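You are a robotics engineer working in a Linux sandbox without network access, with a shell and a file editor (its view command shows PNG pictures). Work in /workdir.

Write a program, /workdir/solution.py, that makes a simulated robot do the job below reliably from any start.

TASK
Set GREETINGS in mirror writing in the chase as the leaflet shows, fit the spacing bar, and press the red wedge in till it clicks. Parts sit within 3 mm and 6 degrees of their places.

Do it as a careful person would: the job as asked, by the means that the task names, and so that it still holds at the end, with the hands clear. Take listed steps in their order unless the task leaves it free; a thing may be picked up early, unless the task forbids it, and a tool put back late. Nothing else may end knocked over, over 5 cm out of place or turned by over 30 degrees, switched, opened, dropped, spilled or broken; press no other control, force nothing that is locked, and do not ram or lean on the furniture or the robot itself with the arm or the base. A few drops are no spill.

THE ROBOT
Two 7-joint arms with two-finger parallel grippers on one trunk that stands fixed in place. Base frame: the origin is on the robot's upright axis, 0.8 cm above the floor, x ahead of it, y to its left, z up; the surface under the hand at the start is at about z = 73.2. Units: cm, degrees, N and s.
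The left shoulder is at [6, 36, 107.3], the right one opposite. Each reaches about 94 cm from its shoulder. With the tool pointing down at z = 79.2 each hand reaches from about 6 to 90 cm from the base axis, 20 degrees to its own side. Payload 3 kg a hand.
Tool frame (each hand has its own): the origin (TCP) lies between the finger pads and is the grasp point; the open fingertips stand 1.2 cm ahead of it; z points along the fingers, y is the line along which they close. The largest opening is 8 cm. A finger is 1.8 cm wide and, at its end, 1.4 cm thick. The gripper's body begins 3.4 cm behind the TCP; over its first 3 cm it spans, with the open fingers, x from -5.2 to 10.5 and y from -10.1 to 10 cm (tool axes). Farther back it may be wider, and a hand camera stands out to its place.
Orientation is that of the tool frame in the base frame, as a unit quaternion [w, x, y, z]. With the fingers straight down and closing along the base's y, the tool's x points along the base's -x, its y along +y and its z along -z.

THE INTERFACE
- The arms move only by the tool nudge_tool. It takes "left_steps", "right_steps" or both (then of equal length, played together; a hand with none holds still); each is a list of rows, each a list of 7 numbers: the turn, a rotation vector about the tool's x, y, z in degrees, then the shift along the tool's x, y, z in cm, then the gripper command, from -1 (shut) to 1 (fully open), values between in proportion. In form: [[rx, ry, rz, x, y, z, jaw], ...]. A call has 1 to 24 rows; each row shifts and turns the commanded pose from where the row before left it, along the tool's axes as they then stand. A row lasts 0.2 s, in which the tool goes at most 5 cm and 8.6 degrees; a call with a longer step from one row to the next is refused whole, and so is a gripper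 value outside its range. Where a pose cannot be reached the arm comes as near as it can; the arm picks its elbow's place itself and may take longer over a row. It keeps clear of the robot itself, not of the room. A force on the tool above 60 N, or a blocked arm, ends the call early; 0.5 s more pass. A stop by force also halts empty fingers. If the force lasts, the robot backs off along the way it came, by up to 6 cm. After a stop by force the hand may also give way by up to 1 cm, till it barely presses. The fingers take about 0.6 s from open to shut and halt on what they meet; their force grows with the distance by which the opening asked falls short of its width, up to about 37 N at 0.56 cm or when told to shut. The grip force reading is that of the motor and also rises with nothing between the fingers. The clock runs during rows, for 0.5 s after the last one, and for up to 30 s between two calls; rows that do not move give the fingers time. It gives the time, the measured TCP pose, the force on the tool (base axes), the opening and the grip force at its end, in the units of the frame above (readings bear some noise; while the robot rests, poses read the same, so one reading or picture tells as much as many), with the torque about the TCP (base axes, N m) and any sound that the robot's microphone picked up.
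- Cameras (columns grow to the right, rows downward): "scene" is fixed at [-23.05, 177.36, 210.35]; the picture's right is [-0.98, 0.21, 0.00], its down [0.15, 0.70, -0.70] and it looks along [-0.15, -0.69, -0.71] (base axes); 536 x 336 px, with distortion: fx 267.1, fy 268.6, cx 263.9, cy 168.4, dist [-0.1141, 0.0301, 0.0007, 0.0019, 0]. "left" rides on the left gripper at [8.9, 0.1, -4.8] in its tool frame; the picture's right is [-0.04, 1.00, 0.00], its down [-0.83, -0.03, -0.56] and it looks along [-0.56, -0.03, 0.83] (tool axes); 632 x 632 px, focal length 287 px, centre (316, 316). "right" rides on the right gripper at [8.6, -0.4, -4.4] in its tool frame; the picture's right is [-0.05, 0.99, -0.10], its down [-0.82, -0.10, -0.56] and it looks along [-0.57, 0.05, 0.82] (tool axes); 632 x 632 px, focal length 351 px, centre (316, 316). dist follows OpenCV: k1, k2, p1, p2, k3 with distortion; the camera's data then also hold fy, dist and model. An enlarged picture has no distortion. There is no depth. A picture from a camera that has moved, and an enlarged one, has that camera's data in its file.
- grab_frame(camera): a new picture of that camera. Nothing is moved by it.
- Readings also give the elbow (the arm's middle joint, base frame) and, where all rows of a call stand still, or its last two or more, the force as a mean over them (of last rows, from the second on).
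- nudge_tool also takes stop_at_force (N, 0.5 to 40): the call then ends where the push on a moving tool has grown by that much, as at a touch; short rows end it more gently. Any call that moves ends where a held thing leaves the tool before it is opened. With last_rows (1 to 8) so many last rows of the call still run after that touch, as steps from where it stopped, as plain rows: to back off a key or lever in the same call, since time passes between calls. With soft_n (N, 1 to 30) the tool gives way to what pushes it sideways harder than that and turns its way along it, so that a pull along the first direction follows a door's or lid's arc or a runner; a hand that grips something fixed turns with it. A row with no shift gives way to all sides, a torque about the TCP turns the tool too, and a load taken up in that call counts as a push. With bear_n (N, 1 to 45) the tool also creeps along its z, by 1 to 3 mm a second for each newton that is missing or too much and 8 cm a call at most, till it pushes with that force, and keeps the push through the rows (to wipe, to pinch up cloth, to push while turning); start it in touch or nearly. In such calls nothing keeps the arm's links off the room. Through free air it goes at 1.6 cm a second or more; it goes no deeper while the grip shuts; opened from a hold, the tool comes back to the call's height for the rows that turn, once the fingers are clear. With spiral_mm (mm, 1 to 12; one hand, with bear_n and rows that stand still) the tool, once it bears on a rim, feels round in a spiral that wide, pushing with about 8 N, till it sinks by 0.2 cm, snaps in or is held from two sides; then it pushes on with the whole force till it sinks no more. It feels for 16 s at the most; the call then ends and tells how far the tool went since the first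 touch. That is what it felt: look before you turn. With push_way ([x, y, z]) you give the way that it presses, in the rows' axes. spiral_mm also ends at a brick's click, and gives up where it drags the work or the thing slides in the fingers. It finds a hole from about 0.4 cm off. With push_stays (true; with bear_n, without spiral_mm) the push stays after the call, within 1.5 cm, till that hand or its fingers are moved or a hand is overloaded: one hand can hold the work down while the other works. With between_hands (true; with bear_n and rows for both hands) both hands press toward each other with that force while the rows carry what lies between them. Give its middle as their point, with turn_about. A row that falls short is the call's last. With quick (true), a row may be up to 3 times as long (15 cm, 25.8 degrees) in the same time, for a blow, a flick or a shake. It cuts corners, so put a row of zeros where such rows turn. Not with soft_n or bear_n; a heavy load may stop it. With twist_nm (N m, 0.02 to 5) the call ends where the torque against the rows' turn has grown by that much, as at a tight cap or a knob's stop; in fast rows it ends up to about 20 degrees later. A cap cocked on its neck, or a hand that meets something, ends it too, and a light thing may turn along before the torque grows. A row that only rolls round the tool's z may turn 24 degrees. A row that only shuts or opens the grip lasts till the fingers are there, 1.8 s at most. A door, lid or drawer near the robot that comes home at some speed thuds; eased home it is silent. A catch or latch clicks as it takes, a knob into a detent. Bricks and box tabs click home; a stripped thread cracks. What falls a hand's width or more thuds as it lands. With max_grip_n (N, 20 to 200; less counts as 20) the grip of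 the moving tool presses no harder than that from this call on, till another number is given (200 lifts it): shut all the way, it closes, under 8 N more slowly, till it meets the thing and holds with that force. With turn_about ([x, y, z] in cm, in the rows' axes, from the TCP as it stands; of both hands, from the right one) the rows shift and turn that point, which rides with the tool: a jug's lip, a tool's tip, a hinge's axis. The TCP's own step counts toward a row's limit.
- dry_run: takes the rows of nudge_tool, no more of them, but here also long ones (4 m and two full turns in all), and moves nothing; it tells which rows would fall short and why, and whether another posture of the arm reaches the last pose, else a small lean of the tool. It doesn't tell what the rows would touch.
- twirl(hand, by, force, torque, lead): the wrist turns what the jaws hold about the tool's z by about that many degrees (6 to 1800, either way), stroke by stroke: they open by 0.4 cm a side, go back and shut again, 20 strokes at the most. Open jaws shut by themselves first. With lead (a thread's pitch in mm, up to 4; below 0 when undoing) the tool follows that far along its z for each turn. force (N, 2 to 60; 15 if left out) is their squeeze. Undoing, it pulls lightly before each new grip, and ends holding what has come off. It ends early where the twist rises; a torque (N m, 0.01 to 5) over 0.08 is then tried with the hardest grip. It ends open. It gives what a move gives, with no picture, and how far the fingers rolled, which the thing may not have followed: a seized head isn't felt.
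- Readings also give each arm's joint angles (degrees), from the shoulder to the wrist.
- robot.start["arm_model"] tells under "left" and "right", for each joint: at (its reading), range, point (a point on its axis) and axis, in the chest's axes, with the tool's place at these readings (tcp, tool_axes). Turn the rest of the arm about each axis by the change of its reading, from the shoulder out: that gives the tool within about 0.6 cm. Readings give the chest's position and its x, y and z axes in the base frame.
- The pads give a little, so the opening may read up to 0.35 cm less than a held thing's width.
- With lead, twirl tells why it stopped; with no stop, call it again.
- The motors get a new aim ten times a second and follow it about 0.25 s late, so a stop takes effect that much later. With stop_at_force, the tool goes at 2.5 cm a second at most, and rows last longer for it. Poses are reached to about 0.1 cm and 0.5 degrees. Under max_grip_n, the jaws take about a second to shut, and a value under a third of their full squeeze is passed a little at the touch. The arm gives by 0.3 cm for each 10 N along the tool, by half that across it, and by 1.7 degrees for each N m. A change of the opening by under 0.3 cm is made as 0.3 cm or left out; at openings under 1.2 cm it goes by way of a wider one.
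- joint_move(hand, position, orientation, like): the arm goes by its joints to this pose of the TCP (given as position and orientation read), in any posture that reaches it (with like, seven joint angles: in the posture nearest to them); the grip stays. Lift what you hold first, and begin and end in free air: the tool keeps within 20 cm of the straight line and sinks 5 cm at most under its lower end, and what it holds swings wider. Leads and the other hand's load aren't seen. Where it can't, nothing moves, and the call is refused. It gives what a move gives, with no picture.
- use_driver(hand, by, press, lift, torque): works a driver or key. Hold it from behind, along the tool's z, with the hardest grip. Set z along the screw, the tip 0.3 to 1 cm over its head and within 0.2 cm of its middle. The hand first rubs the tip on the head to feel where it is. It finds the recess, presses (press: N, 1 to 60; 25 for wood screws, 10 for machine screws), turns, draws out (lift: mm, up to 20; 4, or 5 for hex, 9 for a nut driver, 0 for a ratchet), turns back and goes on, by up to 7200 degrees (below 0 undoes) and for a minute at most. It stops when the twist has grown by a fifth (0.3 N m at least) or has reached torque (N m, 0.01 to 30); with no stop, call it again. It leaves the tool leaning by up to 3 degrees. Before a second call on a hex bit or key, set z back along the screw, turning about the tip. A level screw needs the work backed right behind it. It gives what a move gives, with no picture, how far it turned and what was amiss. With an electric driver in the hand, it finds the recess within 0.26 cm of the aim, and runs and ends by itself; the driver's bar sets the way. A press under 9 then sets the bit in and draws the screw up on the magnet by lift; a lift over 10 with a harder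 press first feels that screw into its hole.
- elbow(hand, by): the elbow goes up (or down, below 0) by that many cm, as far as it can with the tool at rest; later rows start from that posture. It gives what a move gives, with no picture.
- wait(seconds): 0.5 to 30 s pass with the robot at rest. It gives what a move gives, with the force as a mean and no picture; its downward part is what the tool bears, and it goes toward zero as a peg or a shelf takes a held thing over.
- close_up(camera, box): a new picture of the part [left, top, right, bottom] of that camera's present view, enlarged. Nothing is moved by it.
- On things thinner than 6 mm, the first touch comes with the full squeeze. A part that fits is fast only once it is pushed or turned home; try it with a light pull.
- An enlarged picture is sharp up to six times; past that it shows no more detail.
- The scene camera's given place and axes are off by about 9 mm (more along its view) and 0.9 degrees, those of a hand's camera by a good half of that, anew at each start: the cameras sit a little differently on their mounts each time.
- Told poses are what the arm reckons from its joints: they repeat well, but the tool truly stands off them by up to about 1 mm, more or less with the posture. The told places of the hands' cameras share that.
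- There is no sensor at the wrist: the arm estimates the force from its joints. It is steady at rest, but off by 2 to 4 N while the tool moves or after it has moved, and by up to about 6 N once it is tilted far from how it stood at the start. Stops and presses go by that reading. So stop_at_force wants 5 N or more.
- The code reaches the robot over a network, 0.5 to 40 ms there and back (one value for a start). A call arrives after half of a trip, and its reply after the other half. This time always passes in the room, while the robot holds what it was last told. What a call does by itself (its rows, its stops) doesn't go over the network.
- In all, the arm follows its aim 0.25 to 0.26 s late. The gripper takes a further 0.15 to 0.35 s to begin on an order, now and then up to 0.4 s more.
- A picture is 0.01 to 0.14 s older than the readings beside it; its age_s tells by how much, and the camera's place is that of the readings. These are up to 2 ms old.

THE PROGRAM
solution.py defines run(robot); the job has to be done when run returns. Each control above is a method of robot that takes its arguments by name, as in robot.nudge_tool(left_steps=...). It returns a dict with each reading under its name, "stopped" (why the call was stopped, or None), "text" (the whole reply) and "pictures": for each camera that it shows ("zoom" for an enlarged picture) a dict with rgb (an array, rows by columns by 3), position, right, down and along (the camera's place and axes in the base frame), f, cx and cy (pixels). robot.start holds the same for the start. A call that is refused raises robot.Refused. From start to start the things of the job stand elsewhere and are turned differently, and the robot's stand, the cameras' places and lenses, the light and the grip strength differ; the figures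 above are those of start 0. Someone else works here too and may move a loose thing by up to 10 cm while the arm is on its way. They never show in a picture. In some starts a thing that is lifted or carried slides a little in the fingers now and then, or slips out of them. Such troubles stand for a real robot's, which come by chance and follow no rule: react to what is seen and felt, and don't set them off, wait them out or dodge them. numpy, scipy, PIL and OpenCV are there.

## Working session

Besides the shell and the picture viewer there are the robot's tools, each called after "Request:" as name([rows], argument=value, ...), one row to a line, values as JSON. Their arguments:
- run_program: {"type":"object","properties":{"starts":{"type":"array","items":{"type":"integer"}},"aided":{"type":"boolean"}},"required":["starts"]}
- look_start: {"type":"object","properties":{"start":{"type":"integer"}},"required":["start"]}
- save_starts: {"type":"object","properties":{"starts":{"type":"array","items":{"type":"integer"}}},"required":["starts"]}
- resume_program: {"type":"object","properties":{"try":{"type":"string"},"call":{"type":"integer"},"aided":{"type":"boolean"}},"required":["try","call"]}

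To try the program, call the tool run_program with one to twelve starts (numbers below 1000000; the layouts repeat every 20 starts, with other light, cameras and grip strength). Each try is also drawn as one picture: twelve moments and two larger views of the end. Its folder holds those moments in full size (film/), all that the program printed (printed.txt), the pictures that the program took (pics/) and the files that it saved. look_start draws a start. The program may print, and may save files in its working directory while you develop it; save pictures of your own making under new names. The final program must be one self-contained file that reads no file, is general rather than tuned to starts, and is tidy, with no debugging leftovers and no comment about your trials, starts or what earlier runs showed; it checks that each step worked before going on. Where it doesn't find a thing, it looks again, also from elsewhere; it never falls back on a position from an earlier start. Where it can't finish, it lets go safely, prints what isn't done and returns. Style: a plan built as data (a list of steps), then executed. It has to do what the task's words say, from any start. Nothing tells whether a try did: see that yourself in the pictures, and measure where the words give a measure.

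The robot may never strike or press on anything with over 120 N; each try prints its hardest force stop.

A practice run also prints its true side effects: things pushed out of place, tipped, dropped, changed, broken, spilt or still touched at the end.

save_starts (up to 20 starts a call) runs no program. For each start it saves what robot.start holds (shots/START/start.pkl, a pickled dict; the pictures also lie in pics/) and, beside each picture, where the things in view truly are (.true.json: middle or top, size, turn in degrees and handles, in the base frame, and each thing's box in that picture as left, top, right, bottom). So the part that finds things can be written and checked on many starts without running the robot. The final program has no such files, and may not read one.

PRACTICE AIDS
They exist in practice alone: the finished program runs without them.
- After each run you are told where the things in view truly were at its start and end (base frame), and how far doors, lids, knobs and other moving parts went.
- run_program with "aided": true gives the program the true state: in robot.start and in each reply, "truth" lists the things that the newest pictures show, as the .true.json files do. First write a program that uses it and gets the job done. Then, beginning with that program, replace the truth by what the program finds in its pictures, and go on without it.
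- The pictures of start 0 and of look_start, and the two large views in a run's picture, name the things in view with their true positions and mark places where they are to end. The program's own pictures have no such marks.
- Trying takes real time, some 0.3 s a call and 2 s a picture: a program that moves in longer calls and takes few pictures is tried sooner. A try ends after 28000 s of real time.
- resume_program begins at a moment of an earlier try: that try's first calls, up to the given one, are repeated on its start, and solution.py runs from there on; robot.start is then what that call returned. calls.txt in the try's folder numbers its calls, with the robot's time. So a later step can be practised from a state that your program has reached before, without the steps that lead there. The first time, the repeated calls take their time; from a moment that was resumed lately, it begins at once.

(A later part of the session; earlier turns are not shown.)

```bash
cd /workdir; wc -l src/*.py; cat src/1_shapes.py src/2_vision.py
```

```text
  268 src/1_shapes.py
  402 src/2_vision.py
  215 src/3_arm.py
  316 src/4_bench.py
  229 src/5_grasps.py
  336 src/6_skills.py
   62 src/7_plan.py
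 1828 total
"""Sets GREETINGS in mirror writing in the chase, fits the spacing bar and presses the wedge home.

Lengths are in cm, angles in degrees, poses are 4 x 4 matrices in the base frame. A part's own frame lies in
the middle of its top face, with x along the line of type, y toward the head of the letters and z up.
"""
import itertools
import re
from dataclasses import dataclass, replace

import cv2
import numpy as np
from scipy import fft, ndimage
from scipy.spatial.transform import Rotation

WORD = "GREETINGS"
KINDS = (*WORD, "bar", "wedge")
BAR, WEDGE = KINDS.index("bar"), KINDS.index("wedge")
UP = np.array([0.0, 0.0, 1.0])


# ---------------------------------------------------------------- geometry

def shift(x=0.0, y=0.0, z=0.0):
    pose = np.eye(4)
    pose[:3, 3] = x, y, z
    return pose


def turn(x=0.0, y=0.0, z=0.0):
    pose = np.eye(4)
    pose[:3, :3] = cv2.Rodrigues(np.radians([x, y, z]))[0]
    return pose


def frame(axes, origin):
    left, _, right = np.linalg.svd(axes)
    pose = shift(*origin)
    pose[:3, :3] = left @ right
    return pose


def inverse(pose):
    return np.linalg.inv(pose)


def apply(pose, points):
    return np.asarray(points, float) @ pose[:3, :3].T + pose[:3, 3]


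def unit(vectors):
    return vectors / np.linalg.norm(vectors, axis=-1, keepdims=True)


def rotation_of(pose):
    return Rotation.from_matrix(pose[:3, :3]).as_rotvec(degrees=True)


def yaw_of(pose):
    return np.degrees(np.arctan2(pose[1, 0], pose[0, 0]))


def levelled(pose):
    return shift(*pose[:3, 3]) @ turn(z=yaw_of(pose))


def wrapped(angle, middle=0.0):
    return (angle - middle + 180) % 360 - 180 + middle


def raised(pose, height):
    return shift(z=height) @ pose


def apart(first, second):
    """The distance and the angle between two poses."""
    step = inverse(first) @ second
    return np.linalg.norm(step[:3, 3]), np.linalg.norm(rotation_of(step))


@dataclass
class Box:
    pose: np.ndarray
    half: np.ndarray

    @classmethod
    def spanning(cls, pose, corner, opposite):
        corner, opposite = np.array(corner, float), np.array(opposite, float)
        return cls(pose @ shift(*(corner + opposite) / 2), abs(opposite - corner) / 2)

    def grown(self, margin):
        return Box(self.pose, self.half + margin)

    def distance(self, points):
        """Signed distance of points from the box, below zero inside it."""
        over = abs(apply(inverse(self.pose), points)) - self.half
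        return np.linalg.norm(np.maximum(over, 0), axis=-1) + np.minimum(over.max(-1), 0)

    def hides(self, eye, points):
        """Which points the box covers for a camera at eye."""
        inward = inverse(self.pose)
        eye = apply(inward, eye)
        rays = apply(inward, points) - eye + 1e-9
        first, second = (-self.half - eye) / rays, (self.half - eye) / rays
        enter, leave = np.minimum(first, second).max(-1), np.maximum(first, second).min(-1)
        return (enter < leave) & (enter < 1) & (leave > 0)

    def skin(self, spacing):
        """Points all over the box's faces."""
        ticks = [np.linspace(-1, 1, int(np.ceil(2 * half / spacing)) + 1) for half in self.half]
        grid = np.stack(np.meshgrid(*ticks), -1).reshape(-1, 3)
        return apply(self.pose, grid[abs(grid).max(1) == 1] * self.half)


# ---------------------------------------------------------------- shapes of the parts, at nominal size

BLOCK_DEPTH, BLOCK_HEIGHT, RELIEF = 3.4, 2.35, 0.32
POCKET_LENGTH, POCKET_WIDTH, POCKET_DEPTH = 22.6, 5.3, 1.0
LETTER_GAP, TRAY_FLOOR = 0.016, 0.4

# Block width and the mirrored face's outlines in tenths of a millimetre, with the ink on the left.
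TYPEFACE = {
    "A": (3.1, "145,-155 145,-89 130,-89 69,155 -66,155 -130,-89 -145,-89 -145,-155 2,-155 2,-89 -23,-89 -16,-58 "
               "34,-58 41,-89 18,-89 18,-155", "-7,-15 10,62 26,-15"),
    "E": (2.1, "95,-155 95,-90 81,-90 81,90 95,90 95,155 -95,155 -95,37 -33,37 -33,90 1,90 1,26 -22,26 -22,-19 "
               "1,-19 1,-90 -33,-90 -33,-27 -95,-27 -95,-155"),
    "G": (2.7, "-30,-155 15,-155 40,-150 60,-142 78,-131 95,-114 107,-96 119,-65 125,-30 125,30 116,77 107,98 "
               "88,124 71,137 45,149 17,155 -20,155 -48,153 -84,144 -108,132 -108,39 -27,39 -26,71 -19,83 -11,88 "
               "4,88 12,85 19,76 22,58 22,-64 19,-77 7,-87 -14,-86 -22,-78 -26,-68 -26,-54 -9,-54 -9,4 -125,4 "
               "-125,-54 -109,-54 -109,-131 -80,-144"),
    "I": (1.2, "50,-155 50,-90 37,-90 37,90 50,90 50,155 -50,155 -50,90 -37,90 -37,-90 -50,-90 -50,-155"),
    "L": (1.9, "85,-155 85,-90 71,-90 71,90 85,90 85,155 -30,155 -30,90 -5,90 -5,-90 -30,-90 -30,-54 -85,-54 "
               "-85,-155"),
    "N": (2.9, "-37,-155 50,22 50,-90 36,-90 36,-155 134,-155 134,-90 119,-90 119,90 134,90 134,155 27,155 -52,-3 "
               "-52,90 -38,90 -38,155 -135,155 -135,90 -120,90 -120,-155"),
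    "O": (2.8, "22,-155 49,-149 69,-141 92,-124 112,-97 126,-55 130,-22 130,22 126,55 112,97 92,124 69,141 49,149 "
               "22,155 -22,155 -49,149 -69,141 -92,124 -112,97 -126,55 -130,22 -130,-22 -126,-55 -112,-97 -92,-124 "
               "-69,-141 -49,-149 -22,-155",
          "-18,-80 -23,-66 -23,66 -18,80 -8,86 8,86 18,80 23,66 23,-66 18,-80 8,-86 -8,-86"),
    "R": (2.5, "-21,-155 -21,-47 -15,-32 -6,-26 14,-25 14,-90 -6,-90 -6,-155 114,-155 114,-90 100,-90 100,90 114,90 "
               "114,155 -42,155 -68,147 -83,136 -94,119 -101,101 -105,77 -104,48 -96,17 -85,0 -74,-9 -92,-22 "
               "-99,-36 -102,-90 -115,-90 -115,-155", "-19,40 -19,79 -14,86 -6,90 14,90 14,25 -6,25 -14,29"),
    "S": (2.2, "98,-135 98,-59 31,-59 28,-73 19,-81 3,-81 -5,-73 -6,-61 -2,-55 9,-47 39,-36 64,-21 81,-4 92,13 "
               "100,41 100,83 96,102 87,121 66,142 46,151 25,155 -31,154 -62,146 -88,134 -88,62 -30,62 -24,75 "
               "-12,82 2,78 7,69 3,58 -6,51 -58,28 -76,14 -86,1 -98,-28 -100,-57 -98,-81 -93,-101 -81,-123 -64,-138 "
               "-44,-148 -16,-155 18,-155 62,-148"),
    "T": (2.3, "58,-155 58,-90 40,-90 40,90 57,90 57,61 105,61 105,155 -105,155 -105,61 -57,61 -57,90 -40,90 "
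               "-40,-90 -58,-90 -58,-155"),
}

# Mixes of log red, green and blue that rise on leaving a face, whatever the light's colour.
WARMTH = np.array([1.0, 0.3, -1.0], np.float32)
WARM_HUE = np.array([1.0, 0.1, -1.0], np.float32)
NOT_RED = np.array([-0.7, 1.0, -0.3], np.float32)
BRIGHTNESS = np.array([1.0, 1.0, 0.5], np.float32)


class Shape:
    """A part's size, and its edges as evenly spaced points with their directions and outward normals."""

    def __init__(self, size, edges, tone, spacing, fewest=1):
        self.size, self.tone, self.spacing = np.array(size, float), tone, spacing
        samples = []
        for start, end, outward in edges:
            count = max(fewest, round(np.linalg.norm(end - start) / spacing))
            samples += [(start + (end - start) * (k + 0.5) / count, unit(end - start), outward) for k in range(count)]
        self.points, self.tangents, self.normals = np.swapaxes(samples, 0, 1)


def loop(corners):
    """The edges of a level outline that has its inside on the left."""
    return [(start, end, np.cross(unit(end - start), UP)) for start, end in zip(corners, np.roll(corners, -1, 0))]


def rectangle(width, depth, height=0.0):
    return np.array([[1, -1, 1], [1, 1, 1], [-1, 1, 1], [-1, -1, 1]]) * [width / 2, depth / 2, height]


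def prism(*levels):
    """The edges of a block that has these cross-sections, each given as width, depth and height."""
    sections = [rectangle(*level) for level in levels]
    uprights = [(top, bottom, np.sign(top) * [0, 1, 0])
                for upper, lower in zip(sections, sections[1:]) for top, bottom in zip(upper, lower)]
    return loop(sections[0]) + uprights + loop(sections[-1])


def letter_shape(width, *outlines, solid=False):
    """The inked face alone, or with all the edges of its block, behind which anything may lie."""
    edges = prism((width, BLOCK_DEPTH, -RELIEF), (width, BLOCK_DEPTH, -BLOCK_HEIGHT)) if solid else []
    for outline in outlines:
        edges += loop(np.array([(*corner.split(","), 0) for corner in outline.split()], float) / 100)
    return Shape((width, BLOCK_DEPTH, BLOCK_HEIGHT), edges, None if solid else WARMTH, 0.12)


FRONT_PLATE = rectangle(9.0, 1.4, 0.1)[::-1] + [0, -4.2, 0]
SHAPES = {letter: letter_shape(*face) for letter, face in TYPEFACE.items()}
SHAPES["chase"] = Shape((29.0, 11.0, 1.8), loop(rectangle(29.0, 11.0)) + loop(FRONT_PLATE), WARM_HUE, 0.3)
SHAPES["bar"] = Shape((22.45, 1.8, 2.0), loop(rectangle(22.42, 1.77)), None, 0.4, 16)
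SHAPES["wedge"] = Shape((1.6, 3.2, 2.1), loop(rectangle(1.6, 3.2)) + loop(rectangle(1.6, 3.2, -1.6)), NOT_RED, 0.12)
SOLIDS = SHAPES | {letter: letter_shape(*face, solid=True) for letter, face in TYPEFACE.items()}
SOLIDS["wedge"] = Shape((1.6, 3.2, 2.1), prism((1.6, 3.2, 0), (1.6, 3.2, -1.55), (1.25, 3.2, -2.1)), None, 0.12)
LETTERS = tuple(TYPEFACE)
SPARES = tuple(letter for letter in LETTERS if letter not in WORD)
REVERSIBLE = ("I", "O", "bar", "wedge")
FACES = (turn(), turn(x=90), turn(x=-90), turn(y=90), turn(y=-90), turn(x=180))


@dataclass(eq=False)
class Part:
    """A thing on the table. A solid one, which need not be upright, is told by all its edges instead of its top."""
    kind: str
    pose: np.ndarray
    scale: float = 1.0
    solid: bool = False

    @property
    def shape(self):
        return (SOLIDS if self.solid else SHAPES)[self.kind]

    @property
    def size(self):
        return self.shape.size * self.scale

    @property
    def place(self):
        return self.pose[:3, 3]

    @property
    def box(self):
        return Box(self.pose @ shift(z=-self.size[2] / 2), self.size / 2)

    @property
    def core(self):
        return self.box.grown(-0.01)

    @property
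    def outline(self):
        return apply(self.pose, self.shape.points * self.scale)

    @property
    def middle(self):
        return self.box.pose[:3, 3]

    @property
    def upper_face(self):
        """The turn, in the part's own frame, that takes z to whichever face is uppermost."""
        return max(FACES, key=lambda face: self.pose[2] @ face[:, 2])

    @property
    def toppled(self):
        return self.upper_face is not FACES[0]

    @property
    def extent(self):
        """The size along the axes of the upper face."""
        return self.size @ abs(self.upper_face[:3, :3])

    @property
    def height(self):
        return abs(self.pose[2, :3]) @ self.size

    def settled(self):
        """The part once it lies flat on its lowest face."""
        foot = shift(z=-self.size[2] / 2) @ self.upper_face @ shift(z=-self.extent[2] / 2)
        flat = levelled(self.pose @ foot)
        flat[2, 3] = self.middle[2] - self.height / 2
        return replace(self, pose=flat @ inverse(foot), solid=self.toppled)


# ---------------------------------------------------------------- vision

class View:
    """A picture with its camera's pose and the boxes that block its sight."""

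    def __init__(self, picture, mount, blockers=()):
        axes = np.stack([picture["right"], picture["down"], picture["along"]], 1)
        self.told = frame(axes, picture["position"])
        self.pose = self.told @ mount
        self.focal = picture["f"]
        self.centre = np.array([picture["cx"], picture["cy"]]) - 0.5
        self.image = np.asarray(picture["rgb"], np.float32) + 6
        self.blockers = list(blockers)

    @property
    def eye(self):
        return self.pose[:3, 3]

    def pixels(self, points):
        local = apply(inverse(self.pose), points)
        return self.centre + self.focal * local[..., :2] / np.maximum(local[..., 2:], 1e-3)

    def pixel_size(self, point):
        return abs(apply(inverse(self.pose), point)[2]) / self.focal

    def colours(self, points):
        """The colours at a two-dimensional array of points."""
        at = np.clip(self.pixels(points), -1, 1e4).astype(np.float32)
        return cv2.remap(self.image, at, None, cv2.INTER_LINEAR, borderMode=cv2.BORDER_REPLICATE)

    def tones(self, points, mix):
        return np.log(self.colours(points)) @ mix

    def sees(self, points, blockers=()):
        at = self.pixels(points)
        seen = ((at > 2) & (at < np.array(self.image.shape[1::-1]) - 3)).all(-1)
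        for box in (*self.blockers, *blockers):
            seen &= ~box.hides(self.eye, points)
        return seen


@dataclass
class Sighting:
    """A part fitted to some views: the outline points in view, how well each lies on an edge, its plane of sight."""
    part: Part
    views: list
    index: np.ndarray
    hits: np.ndarray
    planes: np.ndarray

    @property
    def view(self):
        return self.views[0]

    @property
    def match(self):
        return self.hits.mean() if len(self.hits) else 0.0

    @property
    def sure(self):
        return self.match > (0.76 if self.part.kind in LETTERS and not self.part.solid else 0.6)

    @property
    def visible(self):
        """The share of the outline that is in view, of all that the part itself does not hide."""
        return len(self.hits) / sum(np.sum(~self.part.core.hides(view.eye, self.part.outline)) for view in self.views)

    @property
    def contrast(self):
        """How far the hue within the outline differs from that outside it; for the bar, from that of the chase."""
        part, view = replace(self.part, solid=False), self.view
        tone = -WARM_HUE if part.kind == "bar" else part.shape.tone
        outward = part.shape.normals @ part.pose[:3, :3].T * (0.13 if part.kind in LETTERS else 0.4)
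        at = np.stack([part.outline - outward, part.outline + outward])
        seen = view.sees(at).all(0) & ~part.core.hides(view.eye, part.outline)
        steps = np.diff(view.tones(at, tone - tone.mean()), axis=0)[0]
        return np.percentile(steps[seen], 60) if seen.any() else 0.0

    @property
    def merit(self):
        """Length of outline found, less a penalty for what should show and does not."""
        return (self.match - 0.6) * len(self.hits) * self.part.shape.spacing

    def at_scale(self, scale):
        """The part of known size that would look the same."""
        way = (self.part.place - self.view.eye) * (scale / self.part.scale - 1)
        return Part(self.part.kind, shift(*way) @ self.part.pose, scale)


def slopes_across(view, points, across, along, reach, blur, logarithmic):
    """Offsets along short lines across the outline, and how fast the colours change there."""
    half = int(2 * reach / blur) + 5
    offsets = np.arange(-half, half + 1) * blur / 2
    lines = points[:, None] + offsets[:, None] * across[:, None]
    colours = np.mean([view.colours(lines + share * along[:, None]) for share in (-0.33, 0, 0.33)], 0)
    colours = np.log(colours) if logarithmic else colours
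    return offsets[4:-4], 5 * ndimage.gaussian_filter1d(colours, 2, axis=1, order=1, mode="nearest")[:, 4:-4]
< truncated lines 375-431 >
...place + change[:3]) @ turn(*np.degrees(change[3:6])) @ shift(*-part.place) @ part.pose
        part.scale *= 1 + change[6]
    hits = clear * np.exp(-0.5 * ((offset - slopes @ change) / fine) ** 2)
    rays = unit(points + offset[:, None] * across - views[0].eye)
    planes = unit(across - rays * (across * rays).sum(1, keepdims=True)) @ views[0].pose[:3, :3]
    return Sighting(part, views, index, hits, planes)


def best_of(sightings):
    return max(sightings, key=lambda sighting: sighting.match)


def fit_about(views, guess, spread, reach, **options):
    """The best level fit from a fan of starts across and along a part, since one edge can pass for another."""
    for axis in guess.upper_face[:3, np.argsort(guess.extent[:2])].T:
        best = best_of(fit(views, replace(guess, pose=guess.pose @ shift(*offset * axis)), reach, **options)
                       for offset in np.linspace(-spread, spread, 2 * round(spread / reach / 1.5) + 1))
        guess = best.part
    return best


def level_grid(centre, radius, cell):
    ticks = np.arange(-round(radius / cell), round(radius / cell)) * cell
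    x, y = np.meshgrid(ticks, ticks, indexing="ij")
    return centre + np.stack([x, y, np.zeros_like(x)], -1)


def edge_field(view, grid, cell, kind):
    """The edges on a level grid as complex numbers; their angles are doubled where either side may be the part's."""
    shape = SHAPES[kind]
    corners = [np.array([x, y, 0]) * cell / 4 for x in (-1, 1) for y in (-1, 1)]
    # A part of one colour covers its footprint at every height, which strips the flanks off its silhouette.
    tone = np.max([ndimage.gaussian_filter(np.mean([
        view.tones(grid + corner - depth * UP, BRIGHTNESS if shape.tone is None else shape.tone)
        for corner in corners], 0), 0.6) for depth in ((0, 0.7, 1.4) if kind == "wedge" else (0,))], 0)
    field = (ndimage.sobel(tone, 0) + 1j * ndimage.sobel(tone, 1)) / 8
    return (field * view.sees(grid) / np.hypot(abs(field), 0.06)) ** (2 if shape.tone is None else 1)


def candidates(views, kinds, centre, radius, scale, cell, least):
    """Upright parts of these kinds, with their tops level with centre, whose outlines roughly match the views."""
    grid = level_grid(centre, radius, cell)
    field = np.mean([edge_field(view, grid, cell, kinds[0]) for view in views], 0)
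    extent = np.linalg.norm(SHAPES[kinds[0]].size[:2]) / 2 / cell
    side = fft.next_fast_len(len(grid) + int(extent))
    spectrum = fft.fft2(field.astype(np.complex64), (side, side))
    found = []
    for kind in kinds:
        shape = SHAPES[kind]
        points, normals = (xyz[shape.points[:, 2] >= 0] @ [1, 1j, 0] for xyz in (shape.points, shape.normals))
        best, best_yaw = np.zeros((2, len(grid), len(grid)))
        for yaw in np.linspace(0, 360, int(4.5 * extent), endpoint=False):
            spin = np.exp(1j * np.radians(yaw))
            at = np.round(points * spin * scale / cell)
            stencil = np.zeros((side, side), np.complex64)
            np.add.at(stencil, (at.real.astype(int), at.imag.astype(int)),
                      (normals * spin) ** (2 if shape.tone is None else 1) / len(at))
            score = fft.ifft2(spectrum * fft.fft2(stencil).conj()).real[:len(grid), :len(grid)]
            best_yaw[score > best] = yaw
            best = np.maximum(best, score)
        for i, j in np.argwhere((best > least) & (best == ndimage.maximum_filter(best, 7))):
            found.append((best[i, j], Part(kind, shift(*grid[i, j]) @ turn(z=best_yaw[i, j]), scale)))
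    return sorted(found, key=lambda entry: -entry[0])


def recognise(view, kinds, centre, radius, scale):
    """Sightings of the upright parts of these kinds around centre, sized as if their tops were level with it."""
    cell, sizes = (0.5, (0.9, 0.95, 1.0, 1.05, 1.1)) if "chase" in kinds else (0.125, (1.0,))
    rough = [entry for size in sizes
             for entry in candidates([view], kinds, centre, radius, size * scale, cell, 0.36)[:300]]
    guesses = [guess for score, guess in rough
               if not any(other > score + 0.16 and np.linalg.norm(rival.place - guess.place) < 1.5
                          for other, rival in rough)]
    guesses += [replace(guess, pose=guess.pose @ turn(z=180)) for guess in guesses if guess.kind in ("N", "S")]
    if "wedge" in kinds:
        guesses = [fit_about([view], guess, 0.6, 0.2).part for guess in guesses]
    sightings = [fit([view], guess, 2 * cell, lean=1.0, grow=0.1) for guess in guesses]
    kept = []
    for sighting in sorted(sightings, key=lambda each: -each.merit):
        body = sighting.part.box.grown(-0.3).skin(0.3)
        if (sighting.sure and sighting.visible > 0.6 and abs(sighting.part.scale / scale - 1) < 0.2
                and sighting.contrast > 0.22 and all(other.part.box.distance(body).min() > -0.05 for other in kept)):
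            kept.append(sighting)
    return kept


def pitched(bar, eye, rise):
    """The bar that looks much the same from eye, but has one end higher and the other lower."""
    ends = apply(bar.pose, np.outer([-0.5, 0.5], bar.size * [1, 0, 0]))
    ends += (eye - ends) / (eye - ends)[:, 2:] * [[-rise], [rise]]
    along = unit(ends[1] - ends[0])
    across = np.cross(UP, along)
    return replace(bar, pose=frame(np.column_stack([along, across, np.cross(along, across)]), ends.mean(0)))


def find_bar(views, centre, radius, scale, fallen):
    """The bar may be as brown as its tray, so it is told by its outline in several views and by its plain top.
    If it has fallen, it may lie on something or lean on it."""
    guesses = [guess for _, guess in candidates(views, ("bar",), centre, radius, scale, 0.2, 0.35)[:5]]
    for lift in (0.2, 0.9, 1.6, 2.3, 3.0) if fallen else ():
        for _, guess in candidates(views[:1], ("bar",), centre + lift * UP, radius, scale, 0.2, 0.35)[:3]:
            guesses += [pitched(guess, views[0].eye, rise) for rise in (-1.6, -0.8, 0, 0.8, 1.6)]
    top = np.stack(np.meshgrid(np.linspace(-10, 10, 60), np.linspace(-0.65, 0.65, 14), 0), -1)[:, :, 0] * scale
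    best, bar = 0.7, None
    for guess in guesses:
        sighting = fit_about(views, guess, 0.45, 0.2, lift=0.3, lean=2.0 * fallen)
        streaks = max(np.ptp(view.tones(apply(sighting.part.pose, top), BRIGHTNESS).mean(1)) for view in views)
        if sighting.visible > 0.8 and sighting.match - 0.15 * streaks > best:
            best, bar = sighting.match - 0.15 * streaks, sighting.part
    return bar


def thin_edges(view, centre):
    """The picture's edges as complex numbers with doubled angles, on a coarse grid, and that grid's scale."""
    zoom = view.pixel_size(centre) / 0.1
    small = (45 * np.log(cv2.resize(view.image, None, fx=zoom, fy=zoom, interpolation=cv2.INTER_AREA))).astype(np.uint8)
    field = ((cv2.Sobel(small, cv2.CV_32F, 1, 0) + 1j * cv2.Sobel(small, cv2.CV_32F, 0, 1)) ** 2).sum(-1)
    field *= (cv2.Canny(small, 8, 16, L2gradient=True) > 0) / (abs(field) + 200)
    return ndimage.gaussian_filter(field, 1.8), zoom


def rough_boxes(views, size, centre, radius):
    """Poses in which a box of this size roughly matches the views, however it lies; the best first."""
    shape = Shape(size, prism((*size[:2], size[2] / 2), (*size[:2], -size[2] / 2)), None, 1.0, 3)
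    turns = np.array([(turn(z=yaw) @ turn(x=roll) @ turn(y=pitch))[:3, :3] for yaw in range(0, 360, 15)
                      for roll in np.linspace(0, 90, 5) for pitch in np.arange(0, 180 if roll < 90 else 1, 22.5)])
    points, tangents = shape.points @ turns.swapaxes(1, 2), shape.tangents @ turns.swapaxes(1, 2)
    faces = np.sign(shape.points) * np.isclose(abs(shape.points), size / 2)
    cube = np.mgrid[-0.8:1:0.4, -0.8:1:0.4, -1.4:2.5:0.55].reshape(3, -1).T
    fields = [thin_edges(view, centre) for view in views]
    found = []
    for tile in level_grid(centre + [1, 1, 0], radius, 2).reshape(-1, 3):
        if not all(view.sees(tile) for view in views[:2]):
            continue
        score = 0
        for view, (field, zoom) in zip(views, fields):
            at = view.pixels(tile + points)
            along = (view.pixels(tile + points + 0.1 * tangents) - at) @ [1, 1j]
            shown = (faces * ((view.eye - tile) @ turns)[:, None] > 0).any(-1)
            stencil = -(abs(along) / along) ** 2 * shown / shown.sum(1, keepdims=True) * view.sees(tile)
            middles, offsets = (np.round(pixels * zoom).astype(int) @ [1, field.shape[1]]
                                for pixels in (view.pixels(tile + cube), at - view.pixels(tile)))
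            score += np.einsum("pom,om->po", field.take(middles[:, None, None] + offsets, mode="clip"),
                               stencil.astype(np.complex64)).real
        place, turned = np.unravel_index(score.argmax(), score.shape)
        found.append((score.max(), frame(turns[turned], tile + cube[place])))
    return [pose for _, pose in sorted(found, key=lambda entry: -entry[0])]


def inkiness(views, part, blockers):
    """From 1 where the letter's face looks inked to -1 where it looks like the wood of its block; 0 if it is hidden."""
    if part.kind not in LETTERS:
        return 0.0
    face = SHAPES[part.kind]
    sides = Shape(face.size, loop(rectangle(*face.size[:2], -BLOCK_HEIGHT / 2)), None, 0.6)
    samples = (apply(part.pose, part.scale * points) for points in (face.points - 0.2 * face.normals, sides.points))
    inks, woods = (np.concatenate([view.tones(points[None], WARMTH)[0][view.sees(points, [*blockers, part.core])]
                                   for view in views]) for points in samples)
    return np.clip((np.median(woods) - inks) / 0.15 - 1, -1, 1).mean() if len(inks) and len(woods) else 0.0


def find_fallen(views, lost, centre, radius, others):
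    """A lost block on whichever face it lies, or wherever it leans, clear of the boxes of the others; or None."""
    def overlap(part):
        return -min(box.distance(part.box.skin(0.8)).min() for box in blockers)

    def likelihood(sighting):
        return (min(1, sighting.visible + 0.3) * sighting.match + 0.2 * inkiness(views, sighting.part, blockers)
                - 0.2 * max(0, overlap(sighting.part) - 0.1))

    relief = RELIEF if lost.kind in LETTERS else 0.0
    to_face = shift(z=(lost.size[2] + relief) / 2)
    blockers = [box.grown(-0.1) for box in others if box.distance(centre) < radius + 3]
    poses = [pose for pose in rough_boxes(views, lost.size - relief * UP, centre, radius)
             if all(box.distance(pose[:3, 3]) > 0 for box in blockers)][:8]
    for reach in (0.45, 0.35, 0.2):
        guesses = [replace(lost, pose=pose @ frame(axes, 0 * UP) @ to_face, solid=True)
                   for pose in poses for axes in Rotation.create_group("O").as_matrix()]
        sightings = sorted((fit(views, guess, reach, lift=1.0, lean=20, blockers=blockers) for guess in guesses),
                           key=likelihood, reverse=True)
        poses = [sighting.part.pose @ inverse(to_face) for sighting in sightings[:3]]
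    return next((best.part for best in sightings[:1] if best.match > 0.7 and likelihood(best) > 0.7), None)


def adjust(tracks):
    """Solves for a camera's mounting error and for level parts, each given by its sightings from several poses."""
    parts = [replace(track[0].part, pose=levelled(track[0].part.pose)) for track in tracks]
    middle = np.mean([part.place for part in parts], 0)
    # The shared unknowns: the mount's shift and turn, and the slight tilt of the arm's own reckoning.
    stiffness = np.concatenate([[0.1] * 3, [5.0] * 3, [20.0] * 2, [1e-3] * 5 * len(parts)])
    shared = np.zeros(8)
    for width in (5, 5, 1, 0.3, 0.1, 0.06, 0.06, 0.06):
        mount = shift(*shared[:3]) @ turn(*np.degrees(shared[3:6]))
        sag = shift(*middle) @ turn(*np.degrees(shared[6:])) @ shift(*-middle)
        slopes, misses = [], []
        for number, (part, track) in enumerate(zip(parts, tracks)):
            for sighting in track:
                camera = sag @ sighting.view.told @ mount
                index, seen_planes = sighting.index[sighting.hits > 0.5], sighting.planes[sighting.hits > 0.5]
                lever = part.shape.points[index] * part.scale @ part.pose[:3, :3].T
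                local = apply(inverse(camera), part.place + lever)
                planes = seen_planes @ camera[:3, :3].T
                rows = np.zeros((len(local), len(stiffness)))
                rows[:, :8] = -np.column_stack([seen_planes, np.cross(local, seen_planes),
                                                np.cross(part.place + lever - middle, planes)[:, :2]])
                rows[:, 8 + 5 * number:13 + 5 * number] = np.column_stack(
                    [planes, np.cross(lever, planes)[:, 2], (lever * planes).sum(1)])
                slopes.append(rows)
                misses.append((local * seen_planes).sum(1))
        slopes, misses = np.vstack(slopes), np.concatenate(misses)
        weight = 1 / (1 + (misses / width) ** 2) ** 2
        pull = stiffness ** 2 * np.pad(shared, (0, 5 * len(parts)))
        change = -np.linalg.solve(slopes.T * weight @ slopes + np.diag(stiffness ** 2),
                                  slopes.T @ (weight * misses) + pull)
        shared += change[:8]
        for part, own in zip(parts, change[8:].reshape(-1, 5)):
            part.pose = shift(*own[:3]) @ part.pose @ turn(z=np.degrees(own[3]))
            part.scale *= 1 + own[4]
    return mount, parts, np.median(abs(misses))


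LEAFLET_WIDTH, LEAFLET_HEIGHT, LEAFLET_LEAN = 42.0, 29.7, 26.0
NOT_PAPER = np.array([0.7, -0.6, -0.7], np.float32)


def find_leaflet(views, chase, table):
    """The leaning leaflet behind the chase as a box, found by its paper's lower and side edges, or None."""
    foot = [(0, y, 0, 0, 0, -1) for y in np.linspace(-20, 20, 14)]
    sides = [(0, side * LEAFLET_WIDTH / 2, z, 0, side, 0) for side in (-1, 1) for z in (1, 2.5, 4, 6, 8)]
    points, normals = (apply(turn(y=LEAFLET_LEAN), half) for half in np.hsplit(np.array(foot + sides), 2))
    x, y = np.meshgrid(np.arange(5, 40, 0.6), np.arange(-25, 25, 0.8))
    places = np.column_stack([chase.place[0] + x.ravel(), chase.place[1] + y.ravel(), np.full(x.size, table)])
    best, pose = 0.4, None
    for yaw in range(-36, 37, 2):
        at = places[:, None] + apply(turn(z=yaw), points)
        out = 0.7 * apply(turn(z=yaw), normals)
        votes, looks = 0, 0.3
        for view in views:
            seen = view.sees(at)
            votes += seen * np.clip((view.tones(at + out, NOT_PAPER) - view.tones(at - out, NOT_PAPER)) / 0.4, -1, 1)
            looks += seen
        score = (votes / looks).mean(1)
        if score.max() > best:
            best, pose = score.max(), shift(*places[score.argmax()]) @ turn(z=yaw) @ turn(y=LEAFLET_LEAN)
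    if pose is None:
        return None
    return Box.spanning(pose, (-1.0, -LEAFLET_WIDTH / 2 - 1.5, -2), (20, LEAFLET_WIDTH / 2 + 1.5, LEAFLET_HEIGHT + 1))
```

```bash
cd /workdir; sed -n 100,165p src/2_vision.py; cat src/3_arm.py
```

```text
def best_peaks(offsets, response, spread):
    """Each line's strongest peak near its middle: where it lies and how high it is, or zeros."""
    before, middle, after = response[:, :-2], response[:, 1:-1], response[:, 2:]
    heights = np.where((middle > before) & (middle >= after), np.maximum(middle, 0), 0)
    places = offsets[1:-1] + np.diff(offsets)[0] * (after - before) / np.maximum(4 * middle - 2 * (before + after), 1e-6)
    best = np.arange(len(response)), (heights * np.exp(-0.5 * (offsets[1:-1] / spread) ** 2)).argmax(1)
    return places[best] * (heights[best] > 0), heights[best]


def nearest_edges(view, part, reach, blockers):
    """For each visible outline point: its index, the way across the line of sight, and the edge's offset and step."""
    shape = part.shape
    index = np.flatnonzero(view.sees(part.outline, [*blockers, part.core]))
    if len(index) < 8:
        return None
    points = part.outline[index]
    outward = shape.normals[index] @ part.pose[:3, :3].T
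    along = shape.tangents[index] @ part.pose[:3, :3].T * shape.spacing
    across = unit(np.cross(along, points - view.eye))
    across *= np.sign((across * outward).sum(1))[:, None]
    pixel = view.pixel_size(points.mean(0))
    offsets, slopes = slopes_across(view, points, across, along, reach, max(0.8 * pixel, reach / 7), True)
    response = np.linalg.norm(slopes, axis=-1)
    if shape.tone is not None:
        crease = (part.kind == "wedge") & (((view.eye - points) * outward).sum(1) > 0) & (shape.points[index, 2] == 0)
        response[~crease] = slopes[~crease] @ shape.tone
    offset, strength = best_peaks(offsets, response, reach)
    # Hue tells which edge is the right one, but it is blurred; plain brightness tells exactly where the edge lies.
    blur = max(0.6 * pixel, reach / 7)
    offsets, slopes = slopes_across(view, points + offset[:, None] * across, across, along, 2.5 * blur, blur, False)
    return index, across, offset + best_peaks(offsets, np.linalg.norm(slopes, axis=-1), 1.3 * blur)[0], strength


def fit(views, guess, reach, slide=1.0, lift=0.0, lean=0.0, grow=0.0, blockers=()):
    """Lays a part's outline on the pictures' edges; slide, lift, lean and grow tell how unsure the guess is."""
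    part = replace(guess)
    fine = max(1.1 * views[0].pixel_size(part.place), 0.015 + 0.01 * len(views), part.shape.spacing / 8)
    stiffness = 1 / np.maximum([slide, slide, lift, *np.radians([lean, lean, 10]), grow], 1e-6)
    total = np.zeros(7)
    for reach in (*np.geomspace(max(reach, 2 * fine), 2 * fine, 5), 2 * fine):
        edges = list(filter(None, (nearest_edges(view, part, reach, blockers) for view in views)))
        if not edges:
            return Sighting(part, views, np.zeros(0, int), np.zeros(0), np.zeros((0, 3)))
        index, across, offset, strength = map(np.concatenate, zip(*edges))
        points = part.outline[index]
        lever = points - part.place
        slopes = np.column_stack([across, np.cross(lever, across), (lever * across).sum(1)])
        clear = np.clip(strength / 0.04 - 0.5, 0, 1)
        change = np.zeros(7)
        for width in (1.0, 0.5, 0.35, 0.35):
            weight = clear / (1 + ((offset - slopes @ change) / (width * reach)) ** 2) ** 2 / (0.5 * reach) ** 2
            change = np.linalg.solve(slopes.T * weight @ slopes + np.diag(stiffness ** 2),
                                     slopes.T @ (weight * offset) - stiffness ** 2 * total)
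        total += change
        part.pose = shift(*part.place + change[:3]) @ turn(*np.degrees(change[3:6])) @ shift(*-part.place) @ part.pose
        part.scale *= 1 + change[6]
    hits = clear * np.exp(-0.5 * ((offset - slopes @ change) / fine) ** 2)
    rays = unit(points + offset[:, None] * across - views[0].eye)
    planes = unit(across - rays * (across * rays).sum(1, keepdims=True)) @ views[0].pose[:3, :3]
    return Sighting(part, views, index, hits, planes)


def best_of(sightings):
    return max(sightings, key=lambda sighting: sighting.match)


# ---------------------------------------------------------------- arms

DOWNWARD = turn(y=180)
FINGERTIP, PAD_MIDDLE, PAD_HALF, WIDEST = 1.22, 0.32, 0.9, 8.0


class Trouble(Exception):
    """Something did not go as expected; the step looks again and has another go."""


def hand_pose(place, yaw, tilt=0.0):
    """Fingers down with the camera toward the robot at yaw 0; a tilt about the closing line raises the camera."""
    return shift(*place) @ turn(z=yaw) @ turn(y=tilt) @ DOWNWARD


def finger_boxes(tool, opening):
    inner = opening / 2
    return [Box.spanning(tool, (-wide, side * (inner + near), top), (wide, side * (inner + far), bottom))
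            for side in (-1, 1) for wide, near, far, top, bottom in
            ((PAD_HALF, 0, 1.45, -0.6, FINGERTIP), (1.0, 0.6, 2.0, -1.4, -0.6), (1.1, 0.8, 2.6, -3.4, -1.4))]


PALM = Box.spanning(np.eye(4), (-2.5, -10.2, -11), (2.5, 10.2, -3.4))
FINGER_SKIN = np.vstack([box.skin(0.4) for box in finger_boxes(np.eye(4), 1e-3)])


class Arm:
    """One arm with its gripper and its hand camera."""

    def __init__(self, robot, side):
        self.robot, self.side = robot, side
        self.sign = 1 if side == "left" else -1
        self.reading = robot.start
        self.aim = self.pose
        self.trim = np.eye(4)
        self.opening = self.width
        self.heard_click = False
        self.load = None
        self.parked = False
        self.mount = np.eye(4)
        self.lens = View(robot.start["pictures"][side], self.mount)
        self.camera = inverse(self.pose) @ self.lens.told
        eye = self.camera[:3, 3]
        body = [PALM, Box.spanning(np.eye(4), eye + [-1.8, -2.4, -4.5], eye + [2.2, 2.4, 0.9]),
                Box.spanning(np.eye(4), (-5.3, -2, -10), (0, 2, -4.5)),
                Box.spanning(np.eye(4), (-6.5, -6.5, -26), (6.5, 6.5, -11))]
        self.body_skin = np.vstack([box.skin(spacing) for box, spacing in zip(body, (2, 1, 1.5, 5))])
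        model = robot.start["arm_model"][side]
        shoulder, elbow, wrist, flange = (np.array(model["point"][k]) for k in (0, 3, 4, 6))
        self.shoulder = np.array(robot.start["chest position"]) + shoulder @ np.array(robot.start["chest axes"])
        self.upper_arm, self.forearm = np.linalg.norm(elbow - shoulder), np.linalg.norm(wrist - elbow)
        self.hand_length = abs((model["tcp"] - wrist) @ model["axis"][6])
        self.wrist_offset = np.linalg.norm(np.cross(flange - wrist, model["axis"][6]))
        self.roll_range = np.sort(self.sign * np.array(model["range"][6]))

    @property
    def pose(self):
        w, x, y, z = self.reading[f"{self.side}_orientation"]
        return frame(Rotation.from_quat([x, y, z, w]).as_matrix(), self.reading[f"{self.side}_position"])

    @property
    def width(self):
        return self.reading[f"{self.side}_gripper_width"]

    @property
    def force(self):
        return np.array(self.reading[f"{self.side}_ft_force"])

    @property
    def held(self):
        """The load, which is recorded in the tool's frame, in the base frame."""
        return replace(self.load, pose=self.pose @ self.load.pose)

    def holding(self, pose):
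        """The tool's pose that puts the load at this pose."""
        return pose @ inverse(self.load.pose)

    def skin(self, opening):
        """Points all over the hand, in the tool's frame."""
        fingers = FINGER_SKIN + np.sign(FINGER_SKIN[:, 1:2]) * [0, opening / 2, 0]
        return np.vstack([fingers, self.body_skin])

    def posture(self, tool):
        """With the elbow up: the reach to spare, the wrist's bend, and its roll."""
        axis = tool[:3, 2]
        flange = tool[:3, 3] - self.hand_length * axis - self.shoulder
        forearm = unit(flange)
        for _ in range(3):
            outward = unit(forearm - axis * (forearm @ axis))
            wrist = flange - self.wrist_offset * outward
            span = np.linalg.norm(wrist)
            cosine = (span ** 2 + self.forearm ** 2 - self.upper_arm ** 2) / (2 * span * self.forearm)
            slope = np.arcsin(wrist[2] / span) - np.arccos(min(cosine, 1)) - np.radians(12)
            forearm = np.append(unit(wrist[:2]) * np.cos(slope), np.sin(slope))
        bend = np.degrees(np.arccos(forearm @ axis)) * (1 if outward @ unit(flange) > -0.2 else -1)
        roll = np.degrees(np.arctan2(-outward @ tool[:3, 1], -outward @ tool[:3, 0]))
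        return self.upper_arm + self.forearm - span, bend, wrapped(roll, self.roll_range.mean())

    def strain(self, tool):
        """Zero for an easy pose, growing toward the arm's limits, infinite beyond them."""
        spare, bend, roll = self.posture(tool)
        roll_left = min(roll - self.roll_range[0], self.roll_range[1] - roll)
        if spare < 0.35 or bend < 10 or roll_left < 7:
            return np.inf
        return max(0, 1 - spare / 2) + max(0, 1 - bend / 22) + max(0, 1 - roll_left / 30)

    def heading(self, tool):
        """The hand's yaw, counted the way round that the wrist can turn."""
        x, y, _ = tool[:3, 3] - self.shoulder
        yaw = np.degrees(np.arctan2(-tool[0, 1], tool[1, 1]))
        return wrapped(yaw, np.degrees(np.arctan2(y, x)) + self.posture(tool)[2])

    def between(self, waypoints, pace):
        """Poses one row apart along straight lines through the waypoints."""
        poses = []
        for start, end in zip(waypoints, waypoints[1:]):
            spin = self.heading(end) - self.heading(start)
            if apart(start, end)[1] < 15:
                spin = wrapped(spin)
            lean = rotation_of(inverse(turn(z=spin) @ start) @ end)
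            way = end[:3, 3] - start[:3, 3]
            count = int(max(np.linalg.norm(way) / pace, (abs(spin) + np.linalg.norm(lean)) / 8.2)) + 1
            for share in np.arange(1, count + 1) / count:
                axes = (turn(z=share * spin) @ start @ turn(*share * lean))[:3, :3]
                poses.append(frame(axes, start[:3, 3] + share * way))
        return poses

    def rows(self, poses):
        steps = [inverse(before) @ after for before, after in zip([self.aim, *poses], poses)]
        return [[float(value) for value in (*rotation_of(step), *step[:3, 3], 2 * self.opening / WIDEST - 1)]
                for step in steps]

    def reaches(self, waypoints):
        """Whether the robot itself finds this path in reach."""
        poses = []
        for leg in zip([self.aim, *waypoints], waypoints):
            poses += self.between(leg, 100)[::-12][::-1]
        try:
            reply = self.robot.dry_run(**{f"{self.side}_steps": self.rows(poses)})
        except self.robot.Refused:
            return False
        return "would fall short" not in reply["text"]

    def move(self, *waypoints, pace=4.5, dwell=0, **options):
        """Goes through the waypoints and tells why the robot stopped on the way, if it did."""
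        self.parked = False
        poses = self.between([self.aim, *waypoints], pace)
        poses += [waypoints[-1] if waypoints else self.aim] * dwell
        for first in range(0, len(poses), 24):
            batch = poses[first:first + 24]
            self.reading = self.robot.nudge_tool(**{f"{self.side}_steps": self.rows(batch)}, **options)
            self.aim = batch[-1]
            self.heard_click |= bool(re.search(r"heard:.*(click|snap)", self.reading["text"]))
            if self.reading["stopped"]:
                self.aim, self.trim = self.pose, np.eye(4)
                if "left the tool" in self.reading["stopped"] and self.load:
                    raise Trouble(f"the {self.load.kind} slipped out of the fingers")
                return self.reading["stopped"]
        return None

    def go(self, *waypoints, **options):
        """A move through free air, which has to arrive."""
        stopped = self.move(*waypoints, **options)
        if stopped:
            raise Trouble(f"the {self.side} hand was stopped: {stopped}")
        if self.astray():
            self.move(dwell=3)
        if self.astray():
            self.aim = self.pose
            if self.move(waypoints[-1], dwell=1, stop_at_force=10) or self.astray():
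                self.aim = self.pose
                raise Trouble(f"the {self.side} hand fell short of its pose")

    def astray(self):
        distance, angle = apart(self.aim, self.pose)
        return distance > 0.25 or angle > 1.2

    def settle(self, target):
        """Trims away the small error that the joints' friction leaves, and keeps that trim for the next short moves."""
        for _ in range(2):
            distance, angle = apart(target, self.pose)
            if distance < 0.04 and angle < 0.3:
                return
            if self.move(target @ inverse(self.pose) @ self.aim):
                raise Trouble(f"the {self.side} hand was stopped: {self.reading['stopped']}")
            self.aim, self.trim = target, inverse(target) @ self.aim @ self.trim

    def drop_trim(self):
        self.aim, self.trim = self.aim @ self.trim, np.eye(4)

    def set_jaws(self, opening):
        self.opening = min(opening, WIDEST)
        self.move(dwell=4)

    def blockers(self):
        boxes = [*finger_boxes(self.pose, self.width), Box(self.pose @ PALM.pose, PALM.half)]
        return [box.grown(0.06) for box in boxes]

    def snap(self):
        picture = self.robot.grab_frame(camera=self.side)["pictures"][self.side]
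        return View(picture, self.mount, self.blockers())

    def zoom(self, points):
        """An enlarged picture that takes in these points, as far as they are in view."""
        self.lens.pose = self.pose @ self.camera @ self.mount
        limit = np.array(self.lens.image.shape[1::-1])
        at = np.clip(self.lens.pixels(points), 0, limit)
        side = int(np.clip(np.ptp(at, axis=0).max(), limit.min() / 6, limit.min()))
        left, top = np.clip((at.min(0) + at.max(0) - side) / 2, 0, limit - side).astype(int).tolist()
        if side > 0.85 * limit.min():
            return self.snap()
        reply = self.robot.close_up(camera=self.side, box=[left, top, left + side, top + side])
        return View(reply["pictures"]["zoom"], self.mount, self.blockers())
```

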